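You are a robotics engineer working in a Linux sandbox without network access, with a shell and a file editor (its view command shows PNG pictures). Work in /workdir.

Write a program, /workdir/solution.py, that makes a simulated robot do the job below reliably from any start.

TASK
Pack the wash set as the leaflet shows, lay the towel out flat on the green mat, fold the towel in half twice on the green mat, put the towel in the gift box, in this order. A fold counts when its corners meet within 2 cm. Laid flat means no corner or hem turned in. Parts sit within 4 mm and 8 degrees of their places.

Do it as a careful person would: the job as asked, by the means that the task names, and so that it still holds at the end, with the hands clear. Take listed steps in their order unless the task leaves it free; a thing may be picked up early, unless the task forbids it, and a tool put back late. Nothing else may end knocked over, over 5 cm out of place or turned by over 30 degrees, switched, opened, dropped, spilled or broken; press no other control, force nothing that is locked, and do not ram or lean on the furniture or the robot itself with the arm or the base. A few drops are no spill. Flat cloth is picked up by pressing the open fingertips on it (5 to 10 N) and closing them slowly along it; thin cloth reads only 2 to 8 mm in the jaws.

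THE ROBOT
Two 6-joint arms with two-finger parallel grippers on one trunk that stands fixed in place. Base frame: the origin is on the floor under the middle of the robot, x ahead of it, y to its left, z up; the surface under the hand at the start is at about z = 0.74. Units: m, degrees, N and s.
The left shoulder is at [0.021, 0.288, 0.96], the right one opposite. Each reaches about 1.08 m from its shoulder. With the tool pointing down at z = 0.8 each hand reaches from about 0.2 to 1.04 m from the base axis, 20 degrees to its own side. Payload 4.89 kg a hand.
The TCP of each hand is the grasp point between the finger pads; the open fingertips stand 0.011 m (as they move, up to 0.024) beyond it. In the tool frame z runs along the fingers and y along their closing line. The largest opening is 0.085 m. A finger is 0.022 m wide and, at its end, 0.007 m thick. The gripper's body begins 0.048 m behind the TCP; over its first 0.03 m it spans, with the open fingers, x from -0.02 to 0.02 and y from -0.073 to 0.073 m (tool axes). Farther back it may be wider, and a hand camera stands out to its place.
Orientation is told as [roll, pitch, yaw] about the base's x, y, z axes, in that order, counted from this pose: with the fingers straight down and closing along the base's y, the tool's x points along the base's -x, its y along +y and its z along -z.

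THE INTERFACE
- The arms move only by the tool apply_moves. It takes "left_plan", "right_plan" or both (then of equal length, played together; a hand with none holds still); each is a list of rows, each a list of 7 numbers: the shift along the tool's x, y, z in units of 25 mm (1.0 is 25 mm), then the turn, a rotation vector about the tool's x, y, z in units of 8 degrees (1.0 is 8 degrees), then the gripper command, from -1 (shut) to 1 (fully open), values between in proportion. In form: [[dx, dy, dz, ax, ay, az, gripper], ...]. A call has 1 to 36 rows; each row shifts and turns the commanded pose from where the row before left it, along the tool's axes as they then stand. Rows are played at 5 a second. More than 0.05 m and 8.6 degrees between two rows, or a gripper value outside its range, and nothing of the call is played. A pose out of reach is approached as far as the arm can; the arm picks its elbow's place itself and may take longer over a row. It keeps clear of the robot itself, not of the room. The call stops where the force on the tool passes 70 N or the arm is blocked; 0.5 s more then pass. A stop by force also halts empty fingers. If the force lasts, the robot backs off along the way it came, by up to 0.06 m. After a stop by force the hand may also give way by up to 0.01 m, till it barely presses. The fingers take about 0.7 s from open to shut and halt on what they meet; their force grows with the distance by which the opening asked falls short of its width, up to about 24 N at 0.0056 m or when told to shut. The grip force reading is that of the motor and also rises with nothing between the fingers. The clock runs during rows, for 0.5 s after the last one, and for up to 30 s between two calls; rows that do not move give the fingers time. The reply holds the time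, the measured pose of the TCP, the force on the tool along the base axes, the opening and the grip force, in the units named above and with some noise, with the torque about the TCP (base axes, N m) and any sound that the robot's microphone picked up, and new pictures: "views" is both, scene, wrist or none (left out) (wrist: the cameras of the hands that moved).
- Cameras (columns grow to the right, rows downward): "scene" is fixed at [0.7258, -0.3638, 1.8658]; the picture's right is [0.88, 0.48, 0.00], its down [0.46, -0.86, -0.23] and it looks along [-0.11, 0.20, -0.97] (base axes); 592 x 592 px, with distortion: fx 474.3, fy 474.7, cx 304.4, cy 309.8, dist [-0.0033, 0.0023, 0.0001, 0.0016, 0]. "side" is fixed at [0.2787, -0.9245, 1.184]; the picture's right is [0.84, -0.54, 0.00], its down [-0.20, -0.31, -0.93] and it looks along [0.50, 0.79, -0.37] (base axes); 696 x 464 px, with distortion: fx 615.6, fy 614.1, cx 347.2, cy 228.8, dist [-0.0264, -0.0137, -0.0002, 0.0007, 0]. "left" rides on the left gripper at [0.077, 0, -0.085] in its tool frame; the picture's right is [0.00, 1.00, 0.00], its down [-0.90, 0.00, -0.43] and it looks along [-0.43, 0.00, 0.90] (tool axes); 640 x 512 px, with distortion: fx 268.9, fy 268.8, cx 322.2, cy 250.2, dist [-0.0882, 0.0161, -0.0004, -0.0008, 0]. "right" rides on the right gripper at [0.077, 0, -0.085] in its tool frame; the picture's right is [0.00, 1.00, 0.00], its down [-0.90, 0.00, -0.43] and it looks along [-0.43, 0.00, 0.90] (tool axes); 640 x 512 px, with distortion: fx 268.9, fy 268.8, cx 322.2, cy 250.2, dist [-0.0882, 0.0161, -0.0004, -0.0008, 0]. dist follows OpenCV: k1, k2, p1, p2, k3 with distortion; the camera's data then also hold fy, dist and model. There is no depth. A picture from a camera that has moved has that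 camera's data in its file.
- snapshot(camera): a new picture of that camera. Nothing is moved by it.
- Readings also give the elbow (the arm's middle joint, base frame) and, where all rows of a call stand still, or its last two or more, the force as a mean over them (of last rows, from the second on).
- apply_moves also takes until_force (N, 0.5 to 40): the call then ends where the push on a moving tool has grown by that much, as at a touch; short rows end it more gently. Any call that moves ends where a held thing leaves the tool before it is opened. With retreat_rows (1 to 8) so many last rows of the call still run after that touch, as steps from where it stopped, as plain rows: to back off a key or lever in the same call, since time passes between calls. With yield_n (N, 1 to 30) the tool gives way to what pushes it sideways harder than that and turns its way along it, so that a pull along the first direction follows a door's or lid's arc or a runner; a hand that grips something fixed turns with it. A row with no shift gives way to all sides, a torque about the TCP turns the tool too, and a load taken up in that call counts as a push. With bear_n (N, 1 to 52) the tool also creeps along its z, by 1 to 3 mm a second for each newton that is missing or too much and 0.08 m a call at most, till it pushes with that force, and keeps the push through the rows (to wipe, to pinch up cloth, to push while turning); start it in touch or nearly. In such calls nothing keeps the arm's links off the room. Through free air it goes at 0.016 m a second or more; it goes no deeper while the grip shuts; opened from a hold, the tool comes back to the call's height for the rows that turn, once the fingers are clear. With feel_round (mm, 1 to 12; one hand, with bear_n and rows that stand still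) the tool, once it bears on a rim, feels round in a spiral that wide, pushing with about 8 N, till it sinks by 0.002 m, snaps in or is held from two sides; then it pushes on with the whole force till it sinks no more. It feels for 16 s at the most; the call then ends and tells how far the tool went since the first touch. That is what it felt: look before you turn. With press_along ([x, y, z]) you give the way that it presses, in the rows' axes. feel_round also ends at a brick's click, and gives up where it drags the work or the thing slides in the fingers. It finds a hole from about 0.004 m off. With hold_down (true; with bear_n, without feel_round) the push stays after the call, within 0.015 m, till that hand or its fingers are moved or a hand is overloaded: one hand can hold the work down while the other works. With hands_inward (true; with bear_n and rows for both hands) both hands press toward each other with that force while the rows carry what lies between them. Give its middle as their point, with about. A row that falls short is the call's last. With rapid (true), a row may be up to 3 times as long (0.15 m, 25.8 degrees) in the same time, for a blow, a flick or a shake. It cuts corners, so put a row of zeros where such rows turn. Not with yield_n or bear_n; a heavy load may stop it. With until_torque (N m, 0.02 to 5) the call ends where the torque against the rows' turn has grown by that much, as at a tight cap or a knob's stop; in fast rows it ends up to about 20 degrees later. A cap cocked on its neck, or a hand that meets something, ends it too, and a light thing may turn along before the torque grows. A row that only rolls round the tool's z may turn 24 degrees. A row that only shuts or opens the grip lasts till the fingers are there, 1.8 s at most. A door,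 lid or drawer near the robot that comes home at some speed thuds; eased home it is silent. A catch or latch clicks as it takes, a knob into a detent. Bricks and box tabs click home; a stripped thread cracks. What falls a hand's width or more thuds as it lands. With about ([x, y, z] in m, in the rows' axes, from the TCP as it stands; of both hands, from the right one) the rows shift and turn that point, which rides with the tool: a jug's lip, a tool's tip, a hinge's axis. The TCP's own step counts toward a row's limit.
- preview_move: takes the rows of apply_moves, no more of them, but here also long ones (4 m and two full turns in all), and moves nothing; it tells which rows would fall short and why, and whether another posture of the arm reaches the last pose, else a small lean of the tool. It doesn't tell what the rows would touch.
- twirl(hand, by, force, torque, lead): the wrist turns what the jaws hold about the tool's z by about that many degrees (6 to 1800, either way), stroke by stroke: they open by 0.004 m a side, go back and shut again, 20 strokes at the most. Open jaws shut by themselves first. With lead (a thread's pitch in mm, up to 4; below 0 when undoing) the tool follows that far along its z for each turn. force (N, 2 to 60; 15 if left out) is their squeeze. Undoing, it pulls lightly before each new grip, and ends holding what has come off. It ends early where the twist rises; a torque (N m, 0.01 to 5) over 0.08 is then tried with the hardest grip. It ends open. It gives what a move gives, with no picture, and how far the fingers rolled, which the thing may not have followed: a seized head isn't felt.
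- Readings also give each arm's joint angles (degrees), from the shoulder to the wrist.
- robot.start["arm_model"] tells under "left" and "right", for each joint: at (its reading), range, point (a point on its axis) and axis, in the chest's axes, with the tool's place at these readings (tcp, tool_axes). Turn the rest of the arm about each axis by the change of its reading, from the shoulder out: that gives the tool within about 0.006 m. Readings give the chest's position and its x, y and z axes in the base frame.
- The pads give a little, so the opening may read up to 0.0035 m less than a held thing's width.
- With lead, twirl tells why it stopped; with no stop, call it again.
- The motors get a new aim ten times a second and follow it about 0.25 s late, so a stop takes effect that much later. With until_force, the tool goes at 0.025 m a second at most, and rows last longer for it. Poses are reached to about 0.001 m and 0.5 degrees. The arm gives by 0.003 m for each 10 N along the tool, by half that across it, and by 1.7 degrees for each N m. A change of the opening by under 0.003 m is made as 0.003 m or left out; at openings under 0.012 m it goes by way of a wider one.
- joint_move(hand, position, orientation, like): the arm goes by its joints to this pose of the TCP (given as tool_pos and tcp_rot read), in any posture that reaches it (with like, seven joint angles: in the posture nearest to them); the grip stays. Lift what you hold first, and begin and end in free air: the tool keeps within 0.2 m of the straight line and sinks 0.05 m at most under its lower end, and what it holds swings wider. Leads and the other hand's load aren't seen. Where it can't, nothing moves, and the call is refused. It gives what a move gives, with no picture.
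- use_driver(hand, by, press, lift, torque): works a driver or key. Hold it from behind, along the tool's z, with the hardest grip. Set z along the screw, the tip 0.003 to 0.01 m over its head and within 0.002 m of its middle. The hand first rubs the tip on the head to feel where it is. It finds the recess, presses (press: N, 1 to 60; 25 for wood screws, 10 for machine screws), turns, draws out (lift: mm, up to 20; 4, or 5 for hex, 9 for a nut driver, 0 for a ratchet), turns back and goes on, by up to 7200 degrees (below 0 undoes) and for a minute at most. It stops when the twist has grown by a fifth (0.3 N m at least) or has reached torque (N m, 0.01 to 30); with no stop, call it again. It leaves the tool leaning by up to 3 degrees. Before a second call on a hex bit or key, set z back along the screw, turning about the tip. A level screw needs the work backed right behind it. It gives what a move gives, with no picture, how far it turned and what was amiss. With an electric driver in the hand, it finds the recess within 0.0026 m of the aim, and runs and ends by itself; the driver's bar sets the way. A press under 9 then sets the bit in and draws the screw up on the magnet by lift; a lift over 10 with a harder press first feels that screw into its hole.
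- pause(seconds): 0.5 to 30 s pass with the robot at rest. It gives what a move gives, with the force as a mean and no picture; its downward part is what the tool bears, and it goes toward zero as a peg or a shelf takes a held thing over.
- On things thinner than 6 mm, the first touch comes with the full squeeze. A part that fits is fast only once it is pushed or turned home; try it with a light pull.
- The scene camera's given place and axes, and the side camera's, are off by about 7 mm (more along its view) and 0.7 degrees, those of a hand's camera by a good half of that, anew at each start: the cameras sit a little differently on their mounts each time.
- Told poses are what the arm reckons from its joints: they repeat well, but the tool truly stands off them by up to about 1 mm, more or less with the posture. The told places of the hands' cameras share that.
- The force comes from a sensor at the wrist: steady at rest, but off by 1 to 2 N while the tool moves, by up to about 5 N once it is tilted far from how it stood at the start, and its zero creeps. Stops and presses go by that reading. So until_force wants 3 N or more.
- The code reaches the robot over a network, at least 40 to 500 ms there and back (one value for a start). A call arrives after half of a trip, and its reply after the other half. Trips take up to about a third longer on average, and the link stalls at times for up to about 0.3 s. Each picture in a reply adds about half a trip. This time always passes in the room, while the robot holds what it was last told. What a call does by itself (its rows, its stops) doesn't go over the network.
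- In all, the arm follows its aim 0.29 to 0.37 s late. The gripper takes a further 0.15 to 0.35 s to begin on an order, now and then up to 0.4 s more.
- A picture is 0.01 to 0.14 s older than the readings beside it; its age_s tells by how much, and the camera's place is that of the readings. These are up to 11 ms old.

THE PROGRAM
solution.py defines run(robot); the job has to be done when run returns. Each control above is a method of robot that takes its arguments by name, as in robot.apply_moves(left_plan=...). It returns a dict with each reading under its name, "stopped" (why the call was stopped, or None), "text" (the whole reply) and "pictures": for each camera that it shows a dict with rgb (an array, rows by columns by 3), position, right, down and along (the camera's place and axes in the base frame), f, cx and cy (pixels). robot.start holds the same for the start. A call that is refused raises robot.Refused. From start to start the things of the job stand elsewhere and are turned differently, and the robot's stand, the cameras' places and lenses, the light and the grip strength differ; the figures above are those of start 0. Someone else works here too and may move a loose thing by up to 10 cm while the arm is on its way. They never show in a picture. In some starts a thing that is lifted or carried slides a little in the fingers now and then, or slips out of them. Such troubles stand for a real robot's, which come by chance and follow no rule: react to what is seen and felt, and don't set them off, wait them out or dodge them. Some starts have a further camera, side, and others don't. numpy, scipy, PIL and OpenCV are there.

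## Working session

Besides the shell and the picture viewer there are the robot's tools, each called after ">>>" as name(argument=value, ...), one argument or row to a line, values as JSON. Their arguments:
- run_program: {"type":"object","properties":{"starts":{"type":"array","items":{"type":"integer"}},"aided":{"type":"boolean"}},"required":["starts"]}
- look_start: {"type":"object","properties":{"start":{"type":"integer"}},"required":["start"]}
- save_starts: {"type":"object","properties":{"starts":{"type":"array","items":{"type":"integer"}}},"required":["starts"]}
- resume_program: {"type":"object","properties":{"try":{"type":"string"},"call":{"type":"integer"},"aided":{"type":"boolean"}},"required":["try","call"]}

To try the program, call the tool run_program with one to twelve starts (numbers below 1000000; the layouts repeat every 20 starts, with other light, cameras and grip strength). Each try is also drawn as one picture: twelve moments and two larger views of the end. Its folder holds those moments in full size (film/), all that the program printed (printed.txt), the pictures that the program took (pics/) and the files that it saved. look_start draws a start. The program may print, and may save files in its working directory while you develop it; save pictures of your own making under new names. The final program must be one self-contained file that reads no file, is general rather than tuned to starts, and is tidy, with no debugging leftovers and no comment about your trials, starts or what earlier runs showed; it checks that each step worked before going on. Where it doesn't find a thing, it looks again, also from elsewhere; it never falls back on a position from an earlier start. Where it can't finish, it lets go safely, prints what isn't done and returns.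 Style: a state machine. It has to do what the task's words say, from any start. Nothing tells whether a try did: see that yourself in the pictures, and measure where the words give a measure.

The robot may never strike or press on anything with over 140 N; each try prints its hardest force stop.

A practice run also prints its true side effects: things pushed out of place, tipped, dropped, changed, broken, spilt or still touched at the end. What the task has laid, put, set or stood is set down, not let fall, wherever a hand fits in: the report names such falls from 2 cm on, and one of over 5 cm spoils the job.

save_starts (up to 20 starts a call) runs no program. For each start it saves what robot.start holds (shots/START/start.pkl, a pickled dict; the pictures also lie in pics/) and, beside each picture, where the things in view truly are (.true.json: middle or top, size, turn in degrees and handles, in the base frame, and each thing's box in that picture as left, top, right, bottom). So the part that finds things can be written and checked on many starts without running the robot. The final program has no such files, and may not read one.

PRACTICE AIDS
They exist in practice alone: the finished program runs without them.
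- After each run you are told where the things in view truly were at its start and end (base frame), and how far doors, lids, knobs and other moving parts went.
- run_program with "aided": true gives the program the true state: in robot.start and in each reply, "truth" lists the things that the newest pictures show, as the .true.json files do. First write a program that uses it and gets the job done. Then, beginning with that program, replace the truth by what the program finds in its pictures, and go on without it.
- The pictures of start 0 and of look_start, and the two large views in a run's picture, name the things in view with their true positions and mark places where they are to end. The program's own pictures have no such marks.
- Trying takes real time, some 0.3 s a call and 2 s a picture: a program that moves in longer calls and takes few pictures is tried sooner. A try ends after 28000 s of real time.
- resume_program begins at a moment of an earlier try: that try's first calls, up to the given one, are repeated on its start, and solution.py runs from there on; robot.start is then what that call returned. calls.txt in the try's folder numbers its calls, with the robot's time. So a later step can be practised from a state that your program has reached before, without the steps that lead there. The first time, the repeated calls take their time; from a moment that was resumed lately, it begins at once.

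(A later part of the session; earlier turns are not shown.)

```bash
cd /workdir; cat src/c_items.py src/d_see.py src/e_cloth.py
```

```text
# ---------------------------------------------------------------- the wash set

@dataclass
class Item:
    """A part of the wash set, standing on its foot with its long side along x."""
    pieces: tuple     # convex pieces, each a stack of rings (height, half length, half thickness)
    squareness: int   # exponent of the rings' superellipse: 2 is round
    bands: tuple      # (from height, to height, colour) on its sides
    lid: str          # colour seen from above
    grips: tuple      # (jaws' angle to the long side or None for any, width, fingertips' height)

    @property
    def height(self):
        return self.pieces[-1][-1][0]

    @property
    def rings(self):
        return np.array([ring for piece in self.pieces for ring in piece])

    @property
    def is_round(self):
        return self.grips[0][0] is None

    def ring(self, z, half_x, half_y, count=40):
        u = np.array([direction(360 * i / count) for i in range(count)])
        u /= (abs(u) ** self.squareness).sum(axis=1, keepdims=True) ** (1 / self.squareness)
        return at_height(u * (half_x, half_y), z)


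def bottle(colour):
    body = ((0, 0.015, 0.015), (0.002, 0.016, 0.016), (0.069, 0.016, 0.016), (0.075, 0.013, 0.013))
    cap = ((0.078, 0.0108, 0.0108), (0.092, 0.0108, 0.0108))
    bands = ((0.006, 0.018, colour), (0.026, 0.056, 'white'), (0.067, 0.075, colour), (0.08, 0.09, 'white'))
    return Item((body, cap), 2, bands, 'white', ((None, 0.032, 0.046), (None, 0.0216, 0.079)))


ITEMS = {
    'shampoo': bottle('green'),
    'mug': Item((((0, 0.0238, 0.0238), (0.003, 0.025, 0.025), (0.09, 0.029, 0.029)),), 2,
                ((0.01, 0.088, 'pink'),), 'pink', ((None, 0.058, 0.066),)),
    'shower gel': bottle('orange'),
    'toothpaste': Item((((0, 0.0122, 0.0122), (0.025, 0.0125, 0.0125), (0.06, 0.0145, 0.0086),
                         (0.106, 0.018, 0.0008)),), 2, ((0.004, 0.05, 'blue'), (0.062, 0.1, 'white')), None,
                       ((90, 0.009, 0.082), (0, 0.036, 0.082))),
    'toothbrush': Item((((0, 0.0097, 0.008), (0.113, 0.0097, 0.008), (0.115, 0.009, 0.0073)),), 6,
                       ((0.004, 0.08, 'teal'), (0.09, 0.113, 'white')), 'white',
                       ((90, 0.016, 0.085), (0, 0.02, 0.085))),
    'floss': Item((((0, 0.0183, 0.0084), (0.058, 0.0183, 0.0084)),), 100, ((0.02, 0.056, 'purple'),), 'purple',
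                  ((0, 0.037, 0.036), (90, 0.017, 0.04))),
    'soap': Item((((0, 0.0253, 0.0115), (0.066, 0.0253, 0.0115)),), 100, ((0.018, 0.064, 'yellow'),), 'yellow',
                 ((0, 0.051, 0.044), (90, 0.023, 0.046))),
}
LEAFLET_STEPS = (('shampoo', 'mug'), ('shower gel', 'toothpaste', 'toothbrush'), ('floss', 'soap'))
JAW_PLAY = 0.011
CAMERA_POINTS = np.array([(x, y, -0.098) for x in (-0.04, 0.04, 0.07, 0.1) for y in (-0.03, 0, 0.03)])


def upright(place, foot=TABLE):
    return at_height(place, foot), turn(UP, place[2])


def place_of(pose):
    return np.array([*pose[0][:2], heading(pose[1][:, 0])])


def body_of(item, pose):
    return [pose[0] + np.vstack([item.ring(*ring) for ring in piece]) @ pose[1].T for piece in item.pieces]


def seat(box, name):
    """The item's pose in its pocket; long sides run along the box."""
    return upright([*to_base(box, POCKETS[name][0]), box[2] - 90], BOX_FLOOR)


def clearance(points, others):
    """The least room that these points have, on their way straight down, from standing items."""
    room = 0.02
    for name, pose in others.items():
        item = ITEMS[name]
        rings = item.rings
        heights = points[:, 2] - pose[0][2]
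        half = np.stack([np.interp(heights, rings[:, 0], np.maximum.accumulate(rings[::-1, k])[::-1])
                         for k in (1, 2)], axis=1)
        radius = half.min(axis=1) * (item.squareness == 2)
        outside = abs(to_local(place_of(pose), points)) - half + radius[:, None]
        beside = np.linalg.norm(np.maximum(outside, 0), axis=1) + np.minimum(outside.max(axis=1), 0) - radius
        room = min(room, np.maximum(beside, heights - item.height).min())
    return room


@dataclass
class Grasp:
    """How an item is taken and put: the hand's tilt and its yaw at both ends."""
    width: float
    height: float
    tilt: float
    pick_yaw: float = 0.0
    put_yaw: float = 0.0

    def hand_pose(self, foot, yaw):
        R = tool(yaw, self.tilt)
        pads = foot + UP * (self.height + 0.01)
        return tcp_for(pads + 0.01 * R[:, 2], R, self.width), R

    def cost(self, foot, yaw, others, lift):
        p, R = self.hand_pose(foot, yaw)
        if abs(yaw) > 140 or not within_reach('right', p + lift * UP, R):
            return math.inf
        points = np.vstack([finger_points(self.width + JAW_PLAY), CAMERA_POINTS]) + UP * tip_reach(self.width)
        room = clearance(p + points @ R.T, others)
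        return 1000 * max(0.005 - room, 0) + 100 * max(0.012 - room, 0) + abs(yaw) / 200


def plan_grasp(name, pose, goal, standing, packed):
    """The grip that leaves most room to the neighbours, both on the table and in the box."""
    yaw_now, yaw_goal = place_of(pose)[2], place_of(goal)[2]
    best = (math.inf, None)
    for rank, (angle, width, height) in enumerate(ITEMS[name].grips):
        if angle is None:
            pairs = [(range(-120, 121, 10), range(-90, 91, 10))]
        else:
            flips = (0,) if name == 'toothbrush' else (0, 180)
            pairs = [([yaw], [wrap(yaw + wrap(yaw_goal - yaw_now, 180) + flip) for flip in flips])
                     for yaw in (wrap(yaw_now + angle + 90), wrap(yaw_now + angle - 90))]
        for tilt in range(0, 31, 5):
            grasp = Grasp(width, height, tilt)
            for pick_yaws, put_yaws in pairs:
                pick = min((grasp.cost(pose[0], yaw, standing, 0.13), yaw) for yaw in pick_yaws)
                put = min((grasp.cost(goal[0], yaw, packed, 0.065), yaw) for yaw in put_yaws)
                cost = pick[0] + put[0] + rank + tilt / 5
                if cost < best[0]:
                    best = (cost, Grasp(width, height, tilt, pick[1], put[1]))
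    return best[1]


# ---------------------------------------------------------------- seeing the wash set

def outline_of(item, pose, view):
    """Points (in the item's axes) on its silhouette and top rim, with their normals in the picture."""
    p, R = pose
    covered = np.zeros_like(view.hidden)
    top = item.ring(*item.rings[-1])
    eye = (view.position - p) @ R
    facing = (np.cross(np.roll(top, -1, axis=0) - top, UP) * (eye - top)).sum(axis=1) > 0
    points, normals = [], []
    for piece in item.pieces[::-1]:
        cloud = np.vstack([item.ring(*ring) for ring in piece])
        hull = cloud[cv2.convexHull(view.project(p + cloud @ R.T).astype(np.float32), returnPoints=False)[:, 0]]
        edges = list(zip(hull, np.roll(hull, -1, axis=0)))
        if not points and item.lid in ('white', 'yellow', 'purple') and eye[2] > item.height:
            edges += list(zip(top[facing], np.roll(top, -1, axis=0)[facing]))
        a, b = np.array(edges).transpose(1, 0, 2)
        span = view.project(p + b @ R.T) - view.project(p + a @ R.T)
        length = np.linalg.norm(span, axis=1) + 1e-9
        ends = np.cumsum(length)
        run = np.arange(0.5, ends[-1], max(1.0, ends[-1] / 130))
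        k = np.searchsorted(ends, run)
        along = b[k] + (a[k] - b[k]) * ((ends[k] - run) / length[k])[:, None]
        pixels = view.project(p + along @ R.T)[None]
        free = (view.shows(pixels) & (view.sample(covered, pixels) == 0))[0]
        points.append(along[free])
        normals.append((span[k] / length[k, None])[free][:, ::-1] * (1, -1))
        covered |= view.silhouette([p + cloud @ R.T], 1)
    return np.vstack(points), np.vstack(normals)


def climb(score, spread, rounds=9, count=300):
    """Maximises a function of many candidates at once by the cross-entropy method."""
    rng = np.random.default_rng(0)
    mean, cov = np.zeros(len(spread)), np.diag(np.square(spread))
    for _ in range(rounds):
        tried = rng.multivariate_normal(mean, cov, count, check_valid='ignore')
        best = tried[np.argsort(-score(tried))[:count // 10]]
        mean, cov = best.mean(axis=0), 1.8 * np.cov(best.T)
    return mean


def fit_item(item, sightings, spread, pivot=0.0, stiffness=0.002):
    """Fits the item's outline to the pictures' edges.

    Each sighting is a view and the item's supposed pose in it. `spread` tells how far the item may
    be shifted (mm) and turned (degrees, about a point `pivot` up its axis) in its own axes.
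    Returns the pose relative to the supposed one, and the mean strength of the edges found.
    """
    spread = np.array(spread, float)
    images = [cv2.GaussianBlur(view.rgb.astype(np.float32), (0, 0), 0.7) for view, _ in sightings]

    def poses(x):
        R = Rotation.from_rotvec(x[:, 3:], degrees=True).as_matrix()
        return x[:, :3] / 1000 + pivot * (UP - R[:, :, 2]), R

    def strength(x, gap):
        shift, spin = poses(x)
        found = []
        for (view, (p, R)), image, (points, normals) in zip(sightings, images, outlines):
            if len(points):
                pixels = view.project(p + (shift[:, None] + points @ spin.transpose(0, 2, 1)) @ R.T)
                outer, inner = (view.sample(image, pixels + normals * side) for side in (gap, -gap))
                contrast = np.linalg.norm(outer - inner, axis=-1) / (np.linalg.norm(outer + inner, axis=-1) + 60)
                found.append(contrast / (contrast + 0.1))
        return np.hstack(found).mean(axis=1) if found else np.zeros(len(x))

    x = np.zeros(6)
    for share, gap in ((1.0, 2.0), (0.3, 1.0)):
        (shift,), (spin,) = poses(x[None])
        outlines = [outline_of(item, compose(pose, (shift, spin)), view) for view, pose in sightings]
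        x = x + climb(lambda dx: strength(x + dx, gap)
                      - stiffness * np.square((x + dx) / (spread + 1e-6)).sum(axis=1), spread * share)
    (shift,), (spin,) = poses(x[None])
    return (shift, spin), strength(x[None], 1.0)[0]


# Middle and spread of each colour as log(red/green), log(blue/green), counted from the insert's.
COLOURS = {
    'pink': ((0.44, 0.14), (0.1, 0.11)), 'green': ((-0.6, -0.55), (0.3, 0.22)),
    'orange': ((0.6, -0.9), (0.17, 0.35)), 'blue': ((-0.2, 0.6), (0.22, 0.25)),
    'purple': ((0.12, 0.56), (0.08, 0.16)), 'teal': ((-0.8, 0.04), (0.25, 0.07)),
    'yellow': ((0.05, -0.48), (0.05, 0.09)), 'white': ((-0.03, 0.05), (0.07, 0.11)),
}


def chroma(rgb):
    level = np.log(np.asarray(rgb, np.float32) + 5)
    return level[..., ::2] - level[..., 1:2]


def likeness(view, colour, white):
    middle, spread = COLOURS[colour]
    rgb = cv2.GaussianBlur(view.rgb, (0, 0), 0.8)
    overexposed = rgb.max(axis=-1, keepdims=True) > 235
    off = (chroma(rgb) - white - middle) / spread / np.where(overexposed, 1.8, 1.0)
    return np.exp(-0.5 * np.square(off).sum(axis=-1) ** 2 / 4).astype(np.float32)


def skin(item):
    """Points on the item's surface, their normals, and which of them are white."""
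    rings = item.rings
    rows = []
    for low, high, colour in item.bands:
        for z in np.linspace(low, high, max(2, round((high - low) / 0.012))):
            half = [np.interp(z, rings[:, 0], rings[:, k]) for k in (1, 2)]
            for point in item.ring(z, *half, count=12):
                slope = np.sign(point[:2]) * abs(point[:2] / half) ** (min(item.squareness, 6) - 1) / half
                rows.append((point * (0.92, 0.92, 1), at_height(unit(slope), 0.0), colour == 'white'))
    if item.lid:
        rows += [(point, UP, item.lid == 'white') for point in item.ring(*rings[-1] * (1, 0.7, 0.7), count=6)]
    return [np.array(column) for column in zip(*rows)]


class Finder:
    """Looks for an item by its colours in a set of views."""

    def __init__(self, item, views, white):
        self.item, self.views = item, views
        self.skin = skin(item)
        self.maps = [np.dstack([likeness(view, colour, white) for colour in (item.bands[0][2], 'white')])
                     for view in views]

    def match(self, feet, R):
        """How well the item, turned by R, would fit the colours with its foot at each place."""
        points, normals, is_white = self.skin
        normals = normals @ R.T
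        points = feet[:, None] + points @ R.T
        sums = np.zeros((2, 3, len(feet)))
        for view, maps in zip(self.views, self.maps):
            rays = view.position - points
            facing = (rays * normals).sum(axis=-1) / np.linalg.norm(rays, axis=-1)
            on, beside = view.project(points), view.project(points + 0.006 * normals)
            front, flank = np.maximum(facing, 0) * view.shows(on), (abs(facing) < 0.3) * view.shows(beside)
            own = view.sample(maps, on)
            for k, (weight, value) in enumerate(((front * ~is_white, own[..., 0]), (front * is_white, own[..., 1]),
                                                 (flank * ~is_white, view.sample(maps, beside)[..., 0]))):
                sums[:, k] += (weight * value).sum(axis=1), weight.sum(axis=1)
        tinted, white, spill = sums[0] / (sums[1] + 0.3)
        return (tinted - 0.7 * spill) * (0.4 + 0.6 * white if is_white.any() else 1.0)

    def refine(self, pose, reach):
        """Fits a pose that rests on the table to the edges; returns it with its merit (up to 1)."""
        level = np.round(abs(pose[1][2]))
        swing = 0 if self.item.is_round and level[2] else 2 * reach
        change, edges = fit_item(self.item, [(view, pose) for view in self.views],
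                                 [*(reach * (1 - level)), *(swing * level)], self.item.height / 2)
        pose = compose(pose, change)
        return pose, edges * max(self.match(pose[0][None], pose[1])[0], 0) ** 0.5

    def guesses(self, spots, attitudes):
        """Score, foot and rotation for each attitude, with the item's middle over each spot."""
        for R, middle in attitudes:
            feet = at_height(spots, TABLE + middle) - R[:, 2] * self.item.height / 2
            yield self.match(feet, R), feet, R

    def search(self, spots, attitudes):
        """The best pose over one of the spots; an attitude is a rotation and the middle's height."""
        spots = spots.reshape(-1, 2)
        likely = np.max([guess[0] for guess in self.guesses(spots, attitudes[::3])], axis=0)
        options = []
        for _ in range(5):
            peak = spots[likely.argmax()]
            likely[np.linalg.norm(spots - peak, axis=-1) < 0.04] = -1
            near = grid_round(peak, (0.012, 0.012), 0.002).reshape(-1, 2)
            found = [(scores.max(), feet[scores.argmax()], R) for scores, feet, R in self.guesses(near, attitudes)]
            options += sorted(found, key=lambda option: -option[0])[:2]
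        top = max(option[0] for option in options)
        fits = [self.refine(option[1:], 5.0) for option in options if option[0] >= top - 0.6 * abs(top)]
        return self.refine(max(fits, key=lambda fit: fit[1])[0], 2.0)

    def standing(self, spots):
        yaws = (0,) if self.item.is_round else range(0, 180, 15)
        return self.search(spots, [(turn(UP, yaw), self.item.height / 2) for yaw in yaws])


# ---------------------------------------------------------------- seeing the towel

TOWEL = 0.30
LAYER = 0.006
TABLE_EDGE = -0.22        # the table's near edge, counted from the mat's middle


class Outline:
    """The towel's outline from above: points 2 mm apart, anticlockwise."""

    def __init__(self, points):
        points = gaussian_filter1d(points, 1.5, axis=0, mode='wrap')
        area = cv2.contourArea(points.astype(np.float32), True)
        ring = np.vstack([points, points[:1]])[::1 if area > 0 else -1]
        run = np.concatenate([[0], np.cumsum(np.linalg.norm(np.diff(ring, axis=0), axis=1))])
        self.points = np.stack([np.interp(np.arange(0, run[-1], 0.002), run, column) for column in ring.T], axis=1)
        self.area = abs(area)
        moments = cv2.moments(self.points.astype(np.float32) * 1000)
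        self.middle = np.array([moments['m10'], moments['m01']]) / moments['m00'] / 1000

    def vertices(self, span=7):
        """Index and turning angle of each outward corner."""
        before = self.points - np.roll(self.points, span, axis=0)
        after = np.roll(before, -span, axis=0)
        angle = wrap(np.degrees(np.arctan2(*after.T[::-1]) - np.arctan2(*before.T[::-1])))
        peaks = (angle > 25) & (angle >= maximum_filter1d(angle, 2 * span + 1, mode='wrap'))
        return [(i, angle[i]) for i in np.flatnonzero(peaks)]

    def inward(self, i, span=15):
        """The direction that halves the corner at this index."""
        legs = self.points[[i - span, (i + span) % len(self.points)]] - self.points[i]
        return unit(unit(legs[0]) + unit(legs[1]))

    def near_hem(self):
        """Right and left end of the best straight stretch that faces the robot, or None."""
        best = (0.06, None)
        for (i, _), (k, _) in itertools.permutations(self.vertices(), 2):
            stretch = np.roll(self.points, -i, axis=0)[:(k - i) % len(self.points) + 1]
            left, right = stretch[0], stretch[-1]
            length, skew = np.linalg.norm(left - right), abs(wrap(heading(left - right) - 90))
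            bow = abs((stretch - right) @ left_of(unit(left - right))).max()
            score = length - 4 * max(bow - 0.007, 0) - skew / 400
            if 0.17 < length < 1.05 * TOWEL and skew < 55 and score > best[0]:
                best = (score, (right, left))
        return best[1]

    def edge(self, point, inward):
        """Where a finger that comes along `inward` toward this point meets the cloth."""
        offsets = self.points - point
        lane = (abs(offsets @ left_of(inward)) < 0.01) & (np.linalg.norm(offsets, axis=1) < 0.06)
        return point + inward * (offsets[lane] @ inward).min(initial=0.06)

    def corners(self):
        """Near right, far right, far left and near left corner, taking the shape for a rectangle."""
        yaw = wrap(cv2.minAreaRect(self.points.astype(np.float32) * 1000)[2], 90)
        return np.array([self.points[(self.points @ direction(yaw + angle)).argmax()] for angle in (-135, -45, 45, 135)])

    def sides(self):
        """Lengths of the right, far, left and near side."""
        corners = self.corners()
        return np.linalg.norm(np.roll(corners, -1, axis=0) - corners, axis=1)

    def folds(self):
        """0, 1 or 2 for the shape of a flat, a halved or a quartered towel; None for any other."""
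        sides = self.sides() / TOWEL
        if self.area < 0.9 * (sides[0] + sides[2]) * (sides[1] + sides[3]) / 4 * TOWEL ** 2:
            return None
        whole, half = sides > 0.943, (sides > 0.42) & (sides < 0.56)
        if whole.all() and self.area > 0.94 * TOWEL ** 2:
            return 0
        if half[::2].all() and whole[1::2].all():
            return 1
        return 2 if half.all() else None

    def agrees(self, view, point, z):
        """Whether this view shows the cloth round a point where the outline has it."""
        grid = grid_round(point, (0.036, 0.036), 0.002)
        ring = self.points.astype(np.float32)
        depth = np.array([[cv2.pointPolygonTest(ring, tuple(xy), True) for xy in row] for row in grid])
        telling = (abs(depth) > 0.008) & view.shows(view.project(at_height(grid, z)))
        return (telling & ((depth > 0) != cloth_mask(view, grid, z))).sum() <= 0.1 * telling.sum()


def cloth_mask(view, grid, z):
    """Which points of a level grid are yellower than the table."""
    rgb = view.plan(cv2.GaussianBlur(view.rgb.astype(np.float32), (0, 0), 0.6), grid, z)
    red, blue = np.moveaxis(chroma(rgb), -1, 0)
    warm = (red > -0.02) & (rgb[..., 0] > 40) & (view.plan(view.hidden, grid, z) == 0)
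    yellow = -red - blue
    wood = np.percentile(yellow[warm], 20) if warm.any() else 0.0
    return warm & (yellow > min(wood + 0.25, 0.55))


def find_towel(view, mat, z, box):
    """The outline of the largest yellow patch on the table, taken to lie at height z, or None."""
    view.hide(body_of(ITEMS['soap'], seat(box, 'soap')), 2)
    grid = to_base(mat, grid_round((0.055, 0.03), (0.27, 0.54), 0.001))
    mask = cloth_mask(view, grid, z).astype(np.uint8)
    disc = cv2.getStructuringElement(cv2.MORPH_ELLIPSE, (5, 5))
    mask = cv2.morphologyEx(cv2.morphologyEx(mask, cv2.MORPH_OPEN, disc), cv2.MORPH_CLOSE, disc)
    contours, _ = cv2.findContours(mask, cv2.RETR_EXTERNAL, cv2.CHAIN_APPROX_NONE)
    largest = max(contours, key=cv2.contourArea, default=None)
    if largest is None or cv2.contourArea(largest) < 8000:
        return None
    return Outline(grid[largest[:, 0, 1], largest[:, 0, 0]])
```

```bash
cd /workdir; cat src/f_pack.py; cat dev/e7.py dev/dbg.py dev/full.py dev/tow.py dev/v5.py dev/mk.py
```

```text
# ---------------------------------------------------------------- the job: packing

PARKED = {hand: (np.array([0.42, 0.55 * SIDE[hand], 1.08]), tool(), OPEN) for hand in HANDS}
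CRUISE = 0.9              # height of the empty hand over the standing items
CARRY = TABLE + 0.128     # height of a carried item's foot
FOUND = 0.14              # least merit of an item that counts as seen
HOPS = [np.zeros(2)] + [radius * direction(360 * (i * stride) / count)
                        for radius, count, stride in ((0.0012, 6, 1), (0.0023, 11, 4), (0.0034, 16, 7))
                        for i in range(count)]


class Worker:
    """What all states share. A state is a method that acts and returns the next state."""

    def __init__(self, robot):
        self.arms = Arms(robot)
        self.tries = {}

    def attempt(self, what, limit):
        """Counts a try at something and gives up when there have been too many."""
        self.tries[what] = self.tries.get(what, 0) + 1
        if self.tries[what] > limit:
            raise Failed(f'could not {what}')
        return self.tries[what] - 1


class Packer(Worker):
    """Puts the wash set into its pockets with the right hand."""

    def __init__(self, robot):
        super().__init__(robot)
        self.box = self.white = None
        self.standing, self.packed = {}, []
        self.name = self.grasp = self.held = None

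    def seats(self):
        return {name: seat(self.box, name) for name in self.packed}

    def find_box(self):
        arms = self.arms
        count = self.attempt('find the gift box', 5)
        if count == 0:
            views = [View(arms.robot.start['pictures'][camera]) for camera in ('scene', 'right')]
        else:
            lookout = ([0.5 + 0.1 * (count % 2), -0.15 * count, 1.08], tool(), OPEN)
            arms.move(step(left=PARKED['left'], right=lookout))
            views = [arms.look('right'), arms.look('scene')]
        self.box, score = max((search_mark(view, insert_mark(POCKETS)) for view in views), key=lambda r: r[1])
        return self.calibrate if score > 0.58 else self.find_box

    def calibrate(self):
        """Looks at the pockets from several sides, to learn both their place and the camera's."""
        arms, mark = self.arms, insert_mark(POCKETS)
        arms.move(step(left=PARKED['left'], right=(at_height(to_base(self.box, (-0.1, -0.1)), 0.99), tool(), OPEN)))
        views = [arms.look('right')]
        rough, score = search_mark(views[0], mark, self.box[:2], (0.28, 0.34), 0.002)
        if score < 0.5:
            return self.find_box
        for yaw in (70, 0, -70):
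            arms.go('right', (at_height(to_base(rough, (-0.035, -0.104)), CRUISE), tool(yaw), OPEN))
            views.append(arms.look('right'))
        self.box, mount, share = fit_mark(views, mark, rough, (0.009, 0.006, 0.004, 0.002, 0.002), calibrate=True)
        if share < 0.7:
            arms.rise('right', 1.0)
            return self.find_box
        arms.mount['right'] = mount
        bare = to_base(self.box, grid_round((0.025, -0.11), (0.006, 0.04), 0.002))
        self.white = chroma(np.median(views[2].remounted(mount).plan(views[2].rgb, bare, INSERT_TOP), axis=(0, 1)))
        return self.survey

    def survey(self):
        """Finds the items that are still to be packed."""
        arms = self.arms
        count = self.attempt('find the wash set', 14)
        arms.rise('right', CRUISE)
        views = []
        for y in (-0.22, -0.04, 0.14):
            spot = to_base(self.box, (-0.21 + 0.05 * (count % 3), y + 0.04 * (count % 2)))
            arms.go('right', (at_height(spot, 0.985), tool(), OPEN), speed=0.24)
            views.append(arms.look('right'))
        self.track_box(views[1])
        spots = to_base(self.box, grid_round((-0.06, 0.02), (0.21, 0.33), 0.006))
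        self.standing = {}
        for name in ITEMS:
            if name not in self.packed:
                pose, merit = Finder(ITEMS[name], views, self.white).standing(spots)
                if merit > FOUND:
                    self.standing[name] = pose
        return self.choose_item

    def track_box(self, view, held=()):
        """Updates the box's pose from the empty pockets, or else from its rim; False if it isn't seen."""
        view = view.remounted(self.arms.mount['right'])
        view.hide([*held, *(cloud for name, pose in self.seats().items() for cloud in body_of(ITEMS[name], pose))], 2)
        empty = [name for name in POCKETS if name not in self.packed]
        mark = insert_mark(empty) if empty else BOX
        reaches = np.array([0.008, 0.005, 0.003, 0.002, 0.0015]) * (1 if empty else 2.5)
        box, _, share = fit_mark([view], mark, self.box, reaches[1:])
        if share < 0.6:
            rough, _ = search_mark(view, mark, self.box[:2], (0.26, 0.32), 0.002)
            box, _, share = fit_mark([view], mark, rough, reaches)
        if share >= 0.6:
            self.box = box
        return share >= 0.6

    def choose_item(self):
        due = [[name for name in names if name not in self.packed] for names in LEAFLET_STEPS]
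        if not any(due):
            return self.after_packing
        seen = [name for name in next(filter(None, due)) if name in self.standing]
        if not seen:
            return self.survey
        self.name = seen[0]
        return self.approach

    def plan(self):
        others = {name: pose for name, pose in self.standing.items() if name != self.name}
        self.grasp = plan_grasp(self.name, self.standing[self.name], seat(self.box, self.name), others, self.seats())
        if self.grasp is None:
            raise Failed(f'the {self.name} is out of reach')
        return self.grasp.hand_pose(self.standing[self.name][0], self.grasp.pick_yaw)

    def approach(self):
        """Hovers over the item and makes sure that it and its neighbours are still there."""
        arms, item = self.arms, ITEMS[self.name]
        count = self.attempt(f'take the {self.name}', 6)
        p, R = self.plan()
        arms.rise('right', CRUISE)
        arms.go('right', (at_height(p, CRUISE), R, self.grasp.width + JAW_PLAY), speed=0.24)
        view = arms.look('right')
        before = self.standing[self.name]
        pose, merit = Finder(item, [view], self.white).refine(before, 2.0)
        if merit < FOUND or np.linalg.norm(pose[0] - before[0]) > 0.005:
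            return self.survey
        self.standing[self.name] = pose
        for name, other in self.standing.items():
            near = 0 < np.linalg.norm(other[0] - pose[0]) < 0.12
            in_sight = view.shows(view.project(np.vstack(body_of(ITEMS[name], other)))[None]).mean() > 0.8
            if count == 0 and near and in_sight and Finder(ITEMS[name], [view], self.white).refine(other, 1.0)[1] < 0.06:
                return self.survey
        return self.take

    def take(self):
        arms, pose = self.arms, self.standing[self.name]
        p, R = self.plan()
        width = self.grasp.width
        arms.go('right', (at_height(p, CRUISE), R, width + JAW_PLAY))
        if arms.go('right', (p, R, None), speed=0.025, until_force=6):
            arms.grip('right', max(width - 0.009, 0.0))
            if abs(arms.gap('right') - width) < 0.004:
                foot, axes = compose(inverse(arms.pose('right')), pose)
                twist = heading(R[:, 0]) - heading(pose[1][:, 0])
                axes = axes @ turn(UP, twist if ITEMS[self.name].is_round else 0)
                self.held = (foot * (1, 0, 1), axes)
                return self.carry
            arms.grip('right', width + JAW_PLAY)
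        return self.survey

    def holding(self):
        return self.arms.gap('right') > self.grasp.width - 0.0055

    def hand_for(self, foot, R):
        return foot - R @ self.held[0], R, None

    def sighting(self):
        view = self.arms.look('right')
        return view, self.arms.pose('right')

    def fit_held(self, sightings):
        """Corrects the item's pose in the hand; it may have slid between the fingers."""
        item = ITEMS[self.name]
        across = abs(self.held[1][1]) > 0.7
        views = [(view, compose(hand, self.held)) for view, hand in sightings]
        fits = []
        for slide, lean, sink in ((1.5, 1.0, 0.15), (4.0, 4.0, 7.0)):
            spread = [*np.where(across[:2], 0.7, slide), sink, *np.where(across[:2], lean, 0.6), 1.0 - item.is_round]
            fits.append(fit_item(item, views, spread, self.grasp.height + 0.01))
        change, _ = fits[1] if fits[1][1] > fits[0][1] + 0.045 else fits[0]
        self.held = compose(self.held, change)

    def carry(self):
        """Brings the item over its pocket and measures both there, in the same pictures."""
        arms, item = self.arms, ITEMS[self.name]
        R = tool(self.grasp.put_yaw, self.grasp.tilt)
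        start = compose(arms.aim['right'], self.held)[0]
        goal = seat(self.box, self.name)[0]
        short = to_base(self.box, (min(POCKETS[self.name][0][0] - 0.06, -0.03), POCKETS[self.name][0][1]))
        lifted = arms.shift('right', UP * (CARRY - start[2]), speed=0.12)
        if not (lifted and arms.go('right', self.hand_for(at_height(short, CARRY), R)) and self.holding()):
            return self.lost
        first = self.sighting()
        self.track_box(first[0], body_of(item, compose(first[1], self.held)))
        moved = seat(self.box, self.name)[0] - goal
        if np.linalg.norm(moved) > 0.008:
            self.attempt('reach the gift box', 4)
            return self.carry
        if not arms.go('right', self.hand_for(at_height(goal, INSERT_TOP + 0.04), R), speed=0.12):
            return self.lost
        second = self.sighting()
        self.fit_held([first, second])
        self.track_box(second[0], body_of(item, compose(second[1], self.held)))
        return self.insert

    def insert(self):
        """Lowers the item till it touches; where it lands on the pocket's rim, hops a little aside."""
        arms, item = self.arms, ITEMS[self.name]
        goal, axes = seat(self.box, self.name)
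        R = tool(self.grasp.put_yaw, self.grasp.tilt)
        now = R @ self.held[1]
        lean = np.cross(now[:, 2], UP)
        if np.linalg.norm(lean) > 0.03:
            R = turn(lean, math.degrees(1)) @ R
        if not item.is_round:
            R = turn(UP, wrap(heading(axes[:, 0]) - heading(now[:, 0]), 180) / 2) @ R
        arms.go('right', self.hand_for(at_height(goal, INSERT_TOP + 0.008), R), speed=0.06)
        last = HOPS[0]
        for hop in HOPS:
            if hop is not last:
                arms.shift('right', UP * 0.003, at_height(hop - last, 0.0), speed=0.02)
            last = hop
            arms.shift('right', -UP * 0.036, speed=0.02, until_force=4)
            if not self.holding():
                return self.lost
            if compose(arms.pose('right'), self.held)[0][2] < INSERT_TOP - 0.006:
                return self.set_down
        return self.put_back

    def set_down(self):
        arms = self.arms
        if compose(arms.pose('right'), self.held)[0][2] > BOX_FLOOR + 0.002:
            arms.shift('right', -UP * 0.018, speed=0.015, until_force=12)
        arms.grip('right', self.grasp.width + 0.008)
        arms.rise('right', CRUISE - 0.012, speed=0.1)
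        self.held = None
        del self.standing[self.name]
        return self.check_seat

    def check_seat(self):
        arms, item = self.arms, ITEMS[self.name]
        view = arms.look('right')
        _, merit = Finder(item, [view], self.white).refine(seat(self.box, self.name), 0.7)
        arms.go('right', (at_height(arms.aim['right'][0] - (0.04, 0, 0), CRUISE), None, None))
        if merit < FOUND:
            return self.survey
        self.packed.append(self.name)
        return self.choose_item

    def put_back(self):
        """Stands the item where it was taken, to try again with a fresh grip."""
        arms = self.arms
        foot = self.standing[self.name][0]
        R = tool(self.grasp.pick_yaw, self.grasp.tilt)
        here = compose(arms.aim['right'], self.held)[0]
        arms.go('right', self.hand_for(at_height(here - (0.04, 0, 0), CARRY), arms.aim['right'][1]),
                self.hand_for(at_height(foot, CARRY), R), self.hand_for(foot + 0.02 * UP, R), speed=0.12)
        arms.shift('right', -UP * 0.03, speed=0.02, until_force=4)
        return self.lost

    def lost(self):
        self.arms.grip('right', self.grasp.width + JAW_PLAY)
        self.held = None
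        return self.survey


_rng=np.random.default_rng(int(_time.time()*1e6)%2**31)
c=lambda *a:a[_rng.integers(len(a))]
def variant(): return dict(arc2=.06,w2=.045,lead2=-.007,V=c(-90,-90,180,0))
def probe(s,name,cams=('scene',)):
    t=TAG[0]; TAG[0]=t+':'+name
    for k in cams: s.arms.look(k)
    TAG[0]=t
def lookp(s,tag):
    TAG[0]='T'+tag; A=s.arms
    A.move(step(left=poised('left',to_base(s.mat,(-.11,-.03)),1.0,tool(),OPEN),right=(at_height(to_base(s.mat,(-.24,-.4)),1.0),tool(0),OPEN),speed=.24))
    s.towel=find_towel(A.look('left'),s.mat,s.cloth_top(),s.box)
def slide(s,spin,goal):
    A=s.arms; nr,fr,fl,nl=s.towel.corners(); mid=s.towel.middle; yaw=heading(fr+fl-nr-nl); y0=yaw-spin-(90 if spin==180 else 0)*0
    y0=yaw+{-90:90,180:-180,0:0}[spin]; w=.075
    A.go('left',poised('left',mid,.82,tool(y0/2),w),poised('left',mid,.81,tool(y0),w),speed=.24)
    A.go('left',poised('left',mid,MAT_TOP+4*LAYER+CLEAR,tool(y0),w),speed=.08)
    z=A.aim['left'][0][2]; k=2 if spin else 1
    A.move(step(left=(None,None,None),rows=5),*[step(left=(at_height(mid+(goal-mid)*(i+1)/k,z),tool(y0+(s.mat[2]-y0)*(i+1)/k),None),speed=.05,rows=int(abs(spin)/14)+1) for i in range(k)],step(left=(None,None,None)),bear_n=P['press'])
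    A.shift('left',.06*UP,speed=.1)
def clampose(frame,x,y,z,tilt,w):
    "lower fingertip's inner edge at (x,y,z) of a frame"
    R=turn(UP,frame[2])@turn((0,-1,0),tilt)@tool(-90); up=R[:,1]*np.sign(R[:,1]@at_height(direction(frame[2]),1.0))
    return tcp_for(at_height(to_base(frame,(x,y)),z)+up*w/2,R,w),R,w
def trial(s,spin,inbox):
    A=s.arms; over=c(.032,.042); th=c(40,58); rt,rz=c((45,.777),(35,.765)); P['press']=c(3,5)
    name=f'trial V{P["V"]} over{over} th{th} rz{rz}'; log('STATE',name,P['press'])
    nr,fr,fl,nl=s.towel.corners(); sd=s.towel.sides(); length=(sd[1]+sd[3])/2 if spin==-90 else (sd[0]+sd[2])/2; TAG[0]='Tslide'
    slide(s,spin,to_base(s.mat,(TABLE_EDGE-over+length/2,-.06)))
    lookp(s,'slid'); nr,fr,fl,nl=s.towel.corners(); y=to_local(s.mat,s.towel.middle)[1]; log('   slid',to_local(s.mat,(fr+fl)/2)[0]-length-TABLE_EDGE,y,heading(fl-fr)-90)
    TAG[0]='Tgrip'; x=TABLE_EDGE-.005; ap=max(th,48); z0=.708; E=lambda *a:clampose(s.mat,*a)
    A.move(step(left=PARKED['left'],right=E(x-.05,y,.85,45,OPEN),speed=.24))
    A.go('right',E(x-.05,y,z0,ap,OPEN),speed=.15)
    A.go('right',E(x,y,z0,ap,OPEN),speed=.025,until_force=6)
    probe(s,'under',('right',))
    A.move(step(right=E(x,y,.744,th,OPEN),speed=.03),*[step(right=E(x,y,.744,th,w),rows=4) for w in (.06,.035,.012)],step(right=(None,None,0.0),rows=4))
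    probe(s,'shut',('right',)); log('   clamp',A.gap('right'))
    A.go('right',*[E(x+dx,y,z,t,.012)[:2]+(0.0,) for dx,z,t in ((.015,.785,th),(.05,.83,rt),(.09,.87,rt),(.1,.92,rt))],speed=.1)
    fr_=np.array([*to_base(s.box,(0,.062)),s.box[2]]) if inbox else np.array([*to_base(s.mat,(-.07,-.06)),s.mat[2]])
    B=lambda x,z,w=.012:clampose(fr_,x,0,z,rt,w)
    A.go('right',B(.045,.92)[:2]+(0.0,),speed=.12); probe(s,'hang',('right','scene'))
    A.go('right',*[B(x,z)[:2]+(0.0,) for x,z in ((.045,.865),(.015,.825),(-.02,.79),(-.05,rz))],speed=.08)
    probe(s,'laid',('right',))
    A.move(step(right=B(-.05,rz,.035),rows=4),step(right=B(-.05,rz,.035),rows=3),step(right=B(-.08,rz+.035,.035),speed=.05),step(right=B(-.09,.87,.035),speed=.12))
    if inbox:
        A.go('right',poised('right',to_base(s.box,(.01,.07)),.98,tool(),OPEN)); TAG[0]='T'+name+' box'; A.look('right')
    else: lookp(s,name)
def take_packet(s):
    for i in range(3): trial(s,P['V'] if i==0 else 0,i==2)
Job.take_packet=take_packet
import time as _time, pickle as _pickle
_LOG=open('log.txt','w'); _T0=_time.time(); _print=print
def log(*a):
    _LOG.write(' '.join(str(np.round(x,4).tolist()) if isinstance(x,(np.ndarray,float)) else str(x) for x in a)+'\n'); _LOG.flush()
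def print(*a):
    log('PRINT',*a); _print(*a)
_play=Arms.play
def _play2(s,plans,**o):
    import sys
    f=sys._getframe(1)
    while f.f_code.co_name in ('move','go','grip','shift','rise'): f=f.f_back
    r=_play(s,plans,**o); L=s.reading
    log(f"  [{f.f_code.co_name}] t={L['t']:.1f}/{_time.time()-_T0:.0f}",*[f"{h[0]} p={L[h+'_tool_pos']} r={L[h+'_tcp_rot']} F={L[h+'_force']} gap={L[h+'_finger_gap']} gf={L[h+'_grip_force']}" for h in plans],(L['stopped'] or '')[:170])
    _TXT.write(L['text']+'\n=====\n'); _TXT.flush()
    return r
_TXT=open('texts.txt','w')
Arms.play=_play2
_look=Arms.look; _N=[0]; TRUTH={}; _META=[]
class _Spy:
    def __init__(s,r): s.r=r; s.start=r.start
    def __getattr__(s,k): return getattr(s.r,k)
    def snapshot(s,camera):
        rep=s.r.snapshot(camera=camera); T=rep.get('truth',[]); T=T['things'] if isinstance(T,dict) else T
        for t in T: TRUTH[t['name']+('_top' if 'top' in t else '')]=t
        if 'towel' in [t['name'] for t in T] and TAG[0].startswith('T'): log('   towel',TRUTH['towel']['own_corners'],TRUTH['towel']['lies_open'])
        return rep
def _look2(s,camera):
    v=_look(s,camera); _N[0]+=1
    _META.append(dict(tag=TAG[0],camera=camera,mount=s.mount.get(camera,np.zeros(6)),truth=dict(TRUTH),reading={k:v for k,v in s.reading.items() if k not in('pictures','text','truth','arm_model')}))
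    _pickle.dump(_META,open('meta.pkl','wb'))
    log('  look',_N[0],camera,TAG[0])
    return v
Arms.look=_look2
def _fmt(r):
    if isinstance(r,tuple): return '('+','.join(_fmt(x) for x in r)+')'
    if isinstance(r,np.ndarray):
        if r.shape==(3,3): return 'R'+str(np.round(rotation_vector(r),1).tolist())
        return str(np.round(r,4).tolist()) if r.size<13 else f'arr{r.shape}'
    if isinstance(r,(float,np.floating)): return f'{r:.3f}'
    return str(r)[:150]
def spy(owner,name):
    f=owner[name] if isinstance(owner,dict) else getattr(owner,name)
    def g(*a,**k):
        r=f(*a,**k); log('   ',name,_fmt(r)); return r
    if isinstance(owner,dict): owner[name]=g
    else: setattr(owner,name,g)
TAG=['']
TN={'mug':'tooth mug','shampoo':'shampoo bottle','shower gel':'shower gel bottle','toothpaste':'toothpaste tube','toothbrush':'travel toothbrush','soap':'guest soap','floss':'floss pack'}
for _n in ('fit_mark','search_mark','plan_grasp'): spy(globals(),_n)
spy(Finder,'standing'); spy(Outline,'agrees'); spy(Outline,'folds'); spy(Packer,'track_box')
_rf=Finder.refine
def _rf2(s,pose,reach):
    r=_rf(s,pose,reach)
    if TAG[0].split()[0] in('approach','check_seat'): log('    refine',s.item.bands[0][2],(r[0][0]-pose[0])*1000,r[1])
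    return r
Finder.refine=_rf2
_fi=fit_item
def fit_item(*a,**k):
    r=_fi(*a,**k)
    if TAG[0].startswith('carry'): log('    held',np.round(r[0][0]*1000,1),np.round(rotation_vector(r[0][1]),1),r[1])
    return r
_ft=find_towel
def find_towel(*a):
    o=_ft(*a)
    if o: log('    outline',round(o.area/0.09,3),o.sides(),o.corners())
    return o
_pn=Job.pinch
def _pn2(s,holds,*a):
    r=_pn(s,holds,*a); log('    PINCH',r,[s.arms.gap(h) for h in holds]); return r
Job.pinch=_pn2
def run(robot):
    j=Job(_Spy(robot)); state=j.find_box; seq=[]; last=''
    if 'variant' in globals(): P.update(variant()); log('PARAM',P)
    try:
        if 'begin' in globals(): state=begin(j,robot)
        while state:
            n=state.__name__
            if n!='judge_towel': last=n
            TAG[0]='T'+last if len(j.packed)==7 or j.mat is not None else n+' '+str(j.name)
            log('STATE',n,j.name); seq.append(n); state=state()
    except (Failed,robot.Refused) as e: j.give_up(e)
    from collections import Counter
    usual=dict(find_box=1,calibrate=1,survey=1,choose_item=8,approach=7,take=7,carry=7,insert=7,set_down=7,check_seat=7)
    print(' '.join(f'{k}*{v}' for k,v in Counter(seq).items() if v!=usual.get(k,1) and k!='judge_towel'))
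def begin(j,robot):
    T=robot.start['truth']; T=T['things'] if isinstance(T,dict) else T
    m=[t for t in T if t['name']=='green mat'][0]['top']; j.box=np.array([m[0]+.055,m[1]-.385,0.]); j.packed=list(ITEMS)
    return j.after_packing
_rng=np.random.default_rng(int(_time.time()*1e6)%2**31)
c=lambda *a:a[_rng.integers(len(a))]
def variant(): return dict(arc2=c(.06,.068),w2=c(.045,.055),off4=c(.008,.02),rel=c(.76,.772))
import sys,glob
fs=sorted(glob.glob('/workdir/src/[%s]_*.py'%sys.argv[1]))+['/workdir/dev/'+f for f in sys.argv[2:]]
open('/workdir/solution.py','w').write(''.join(open(f).read() for f in fs))
```

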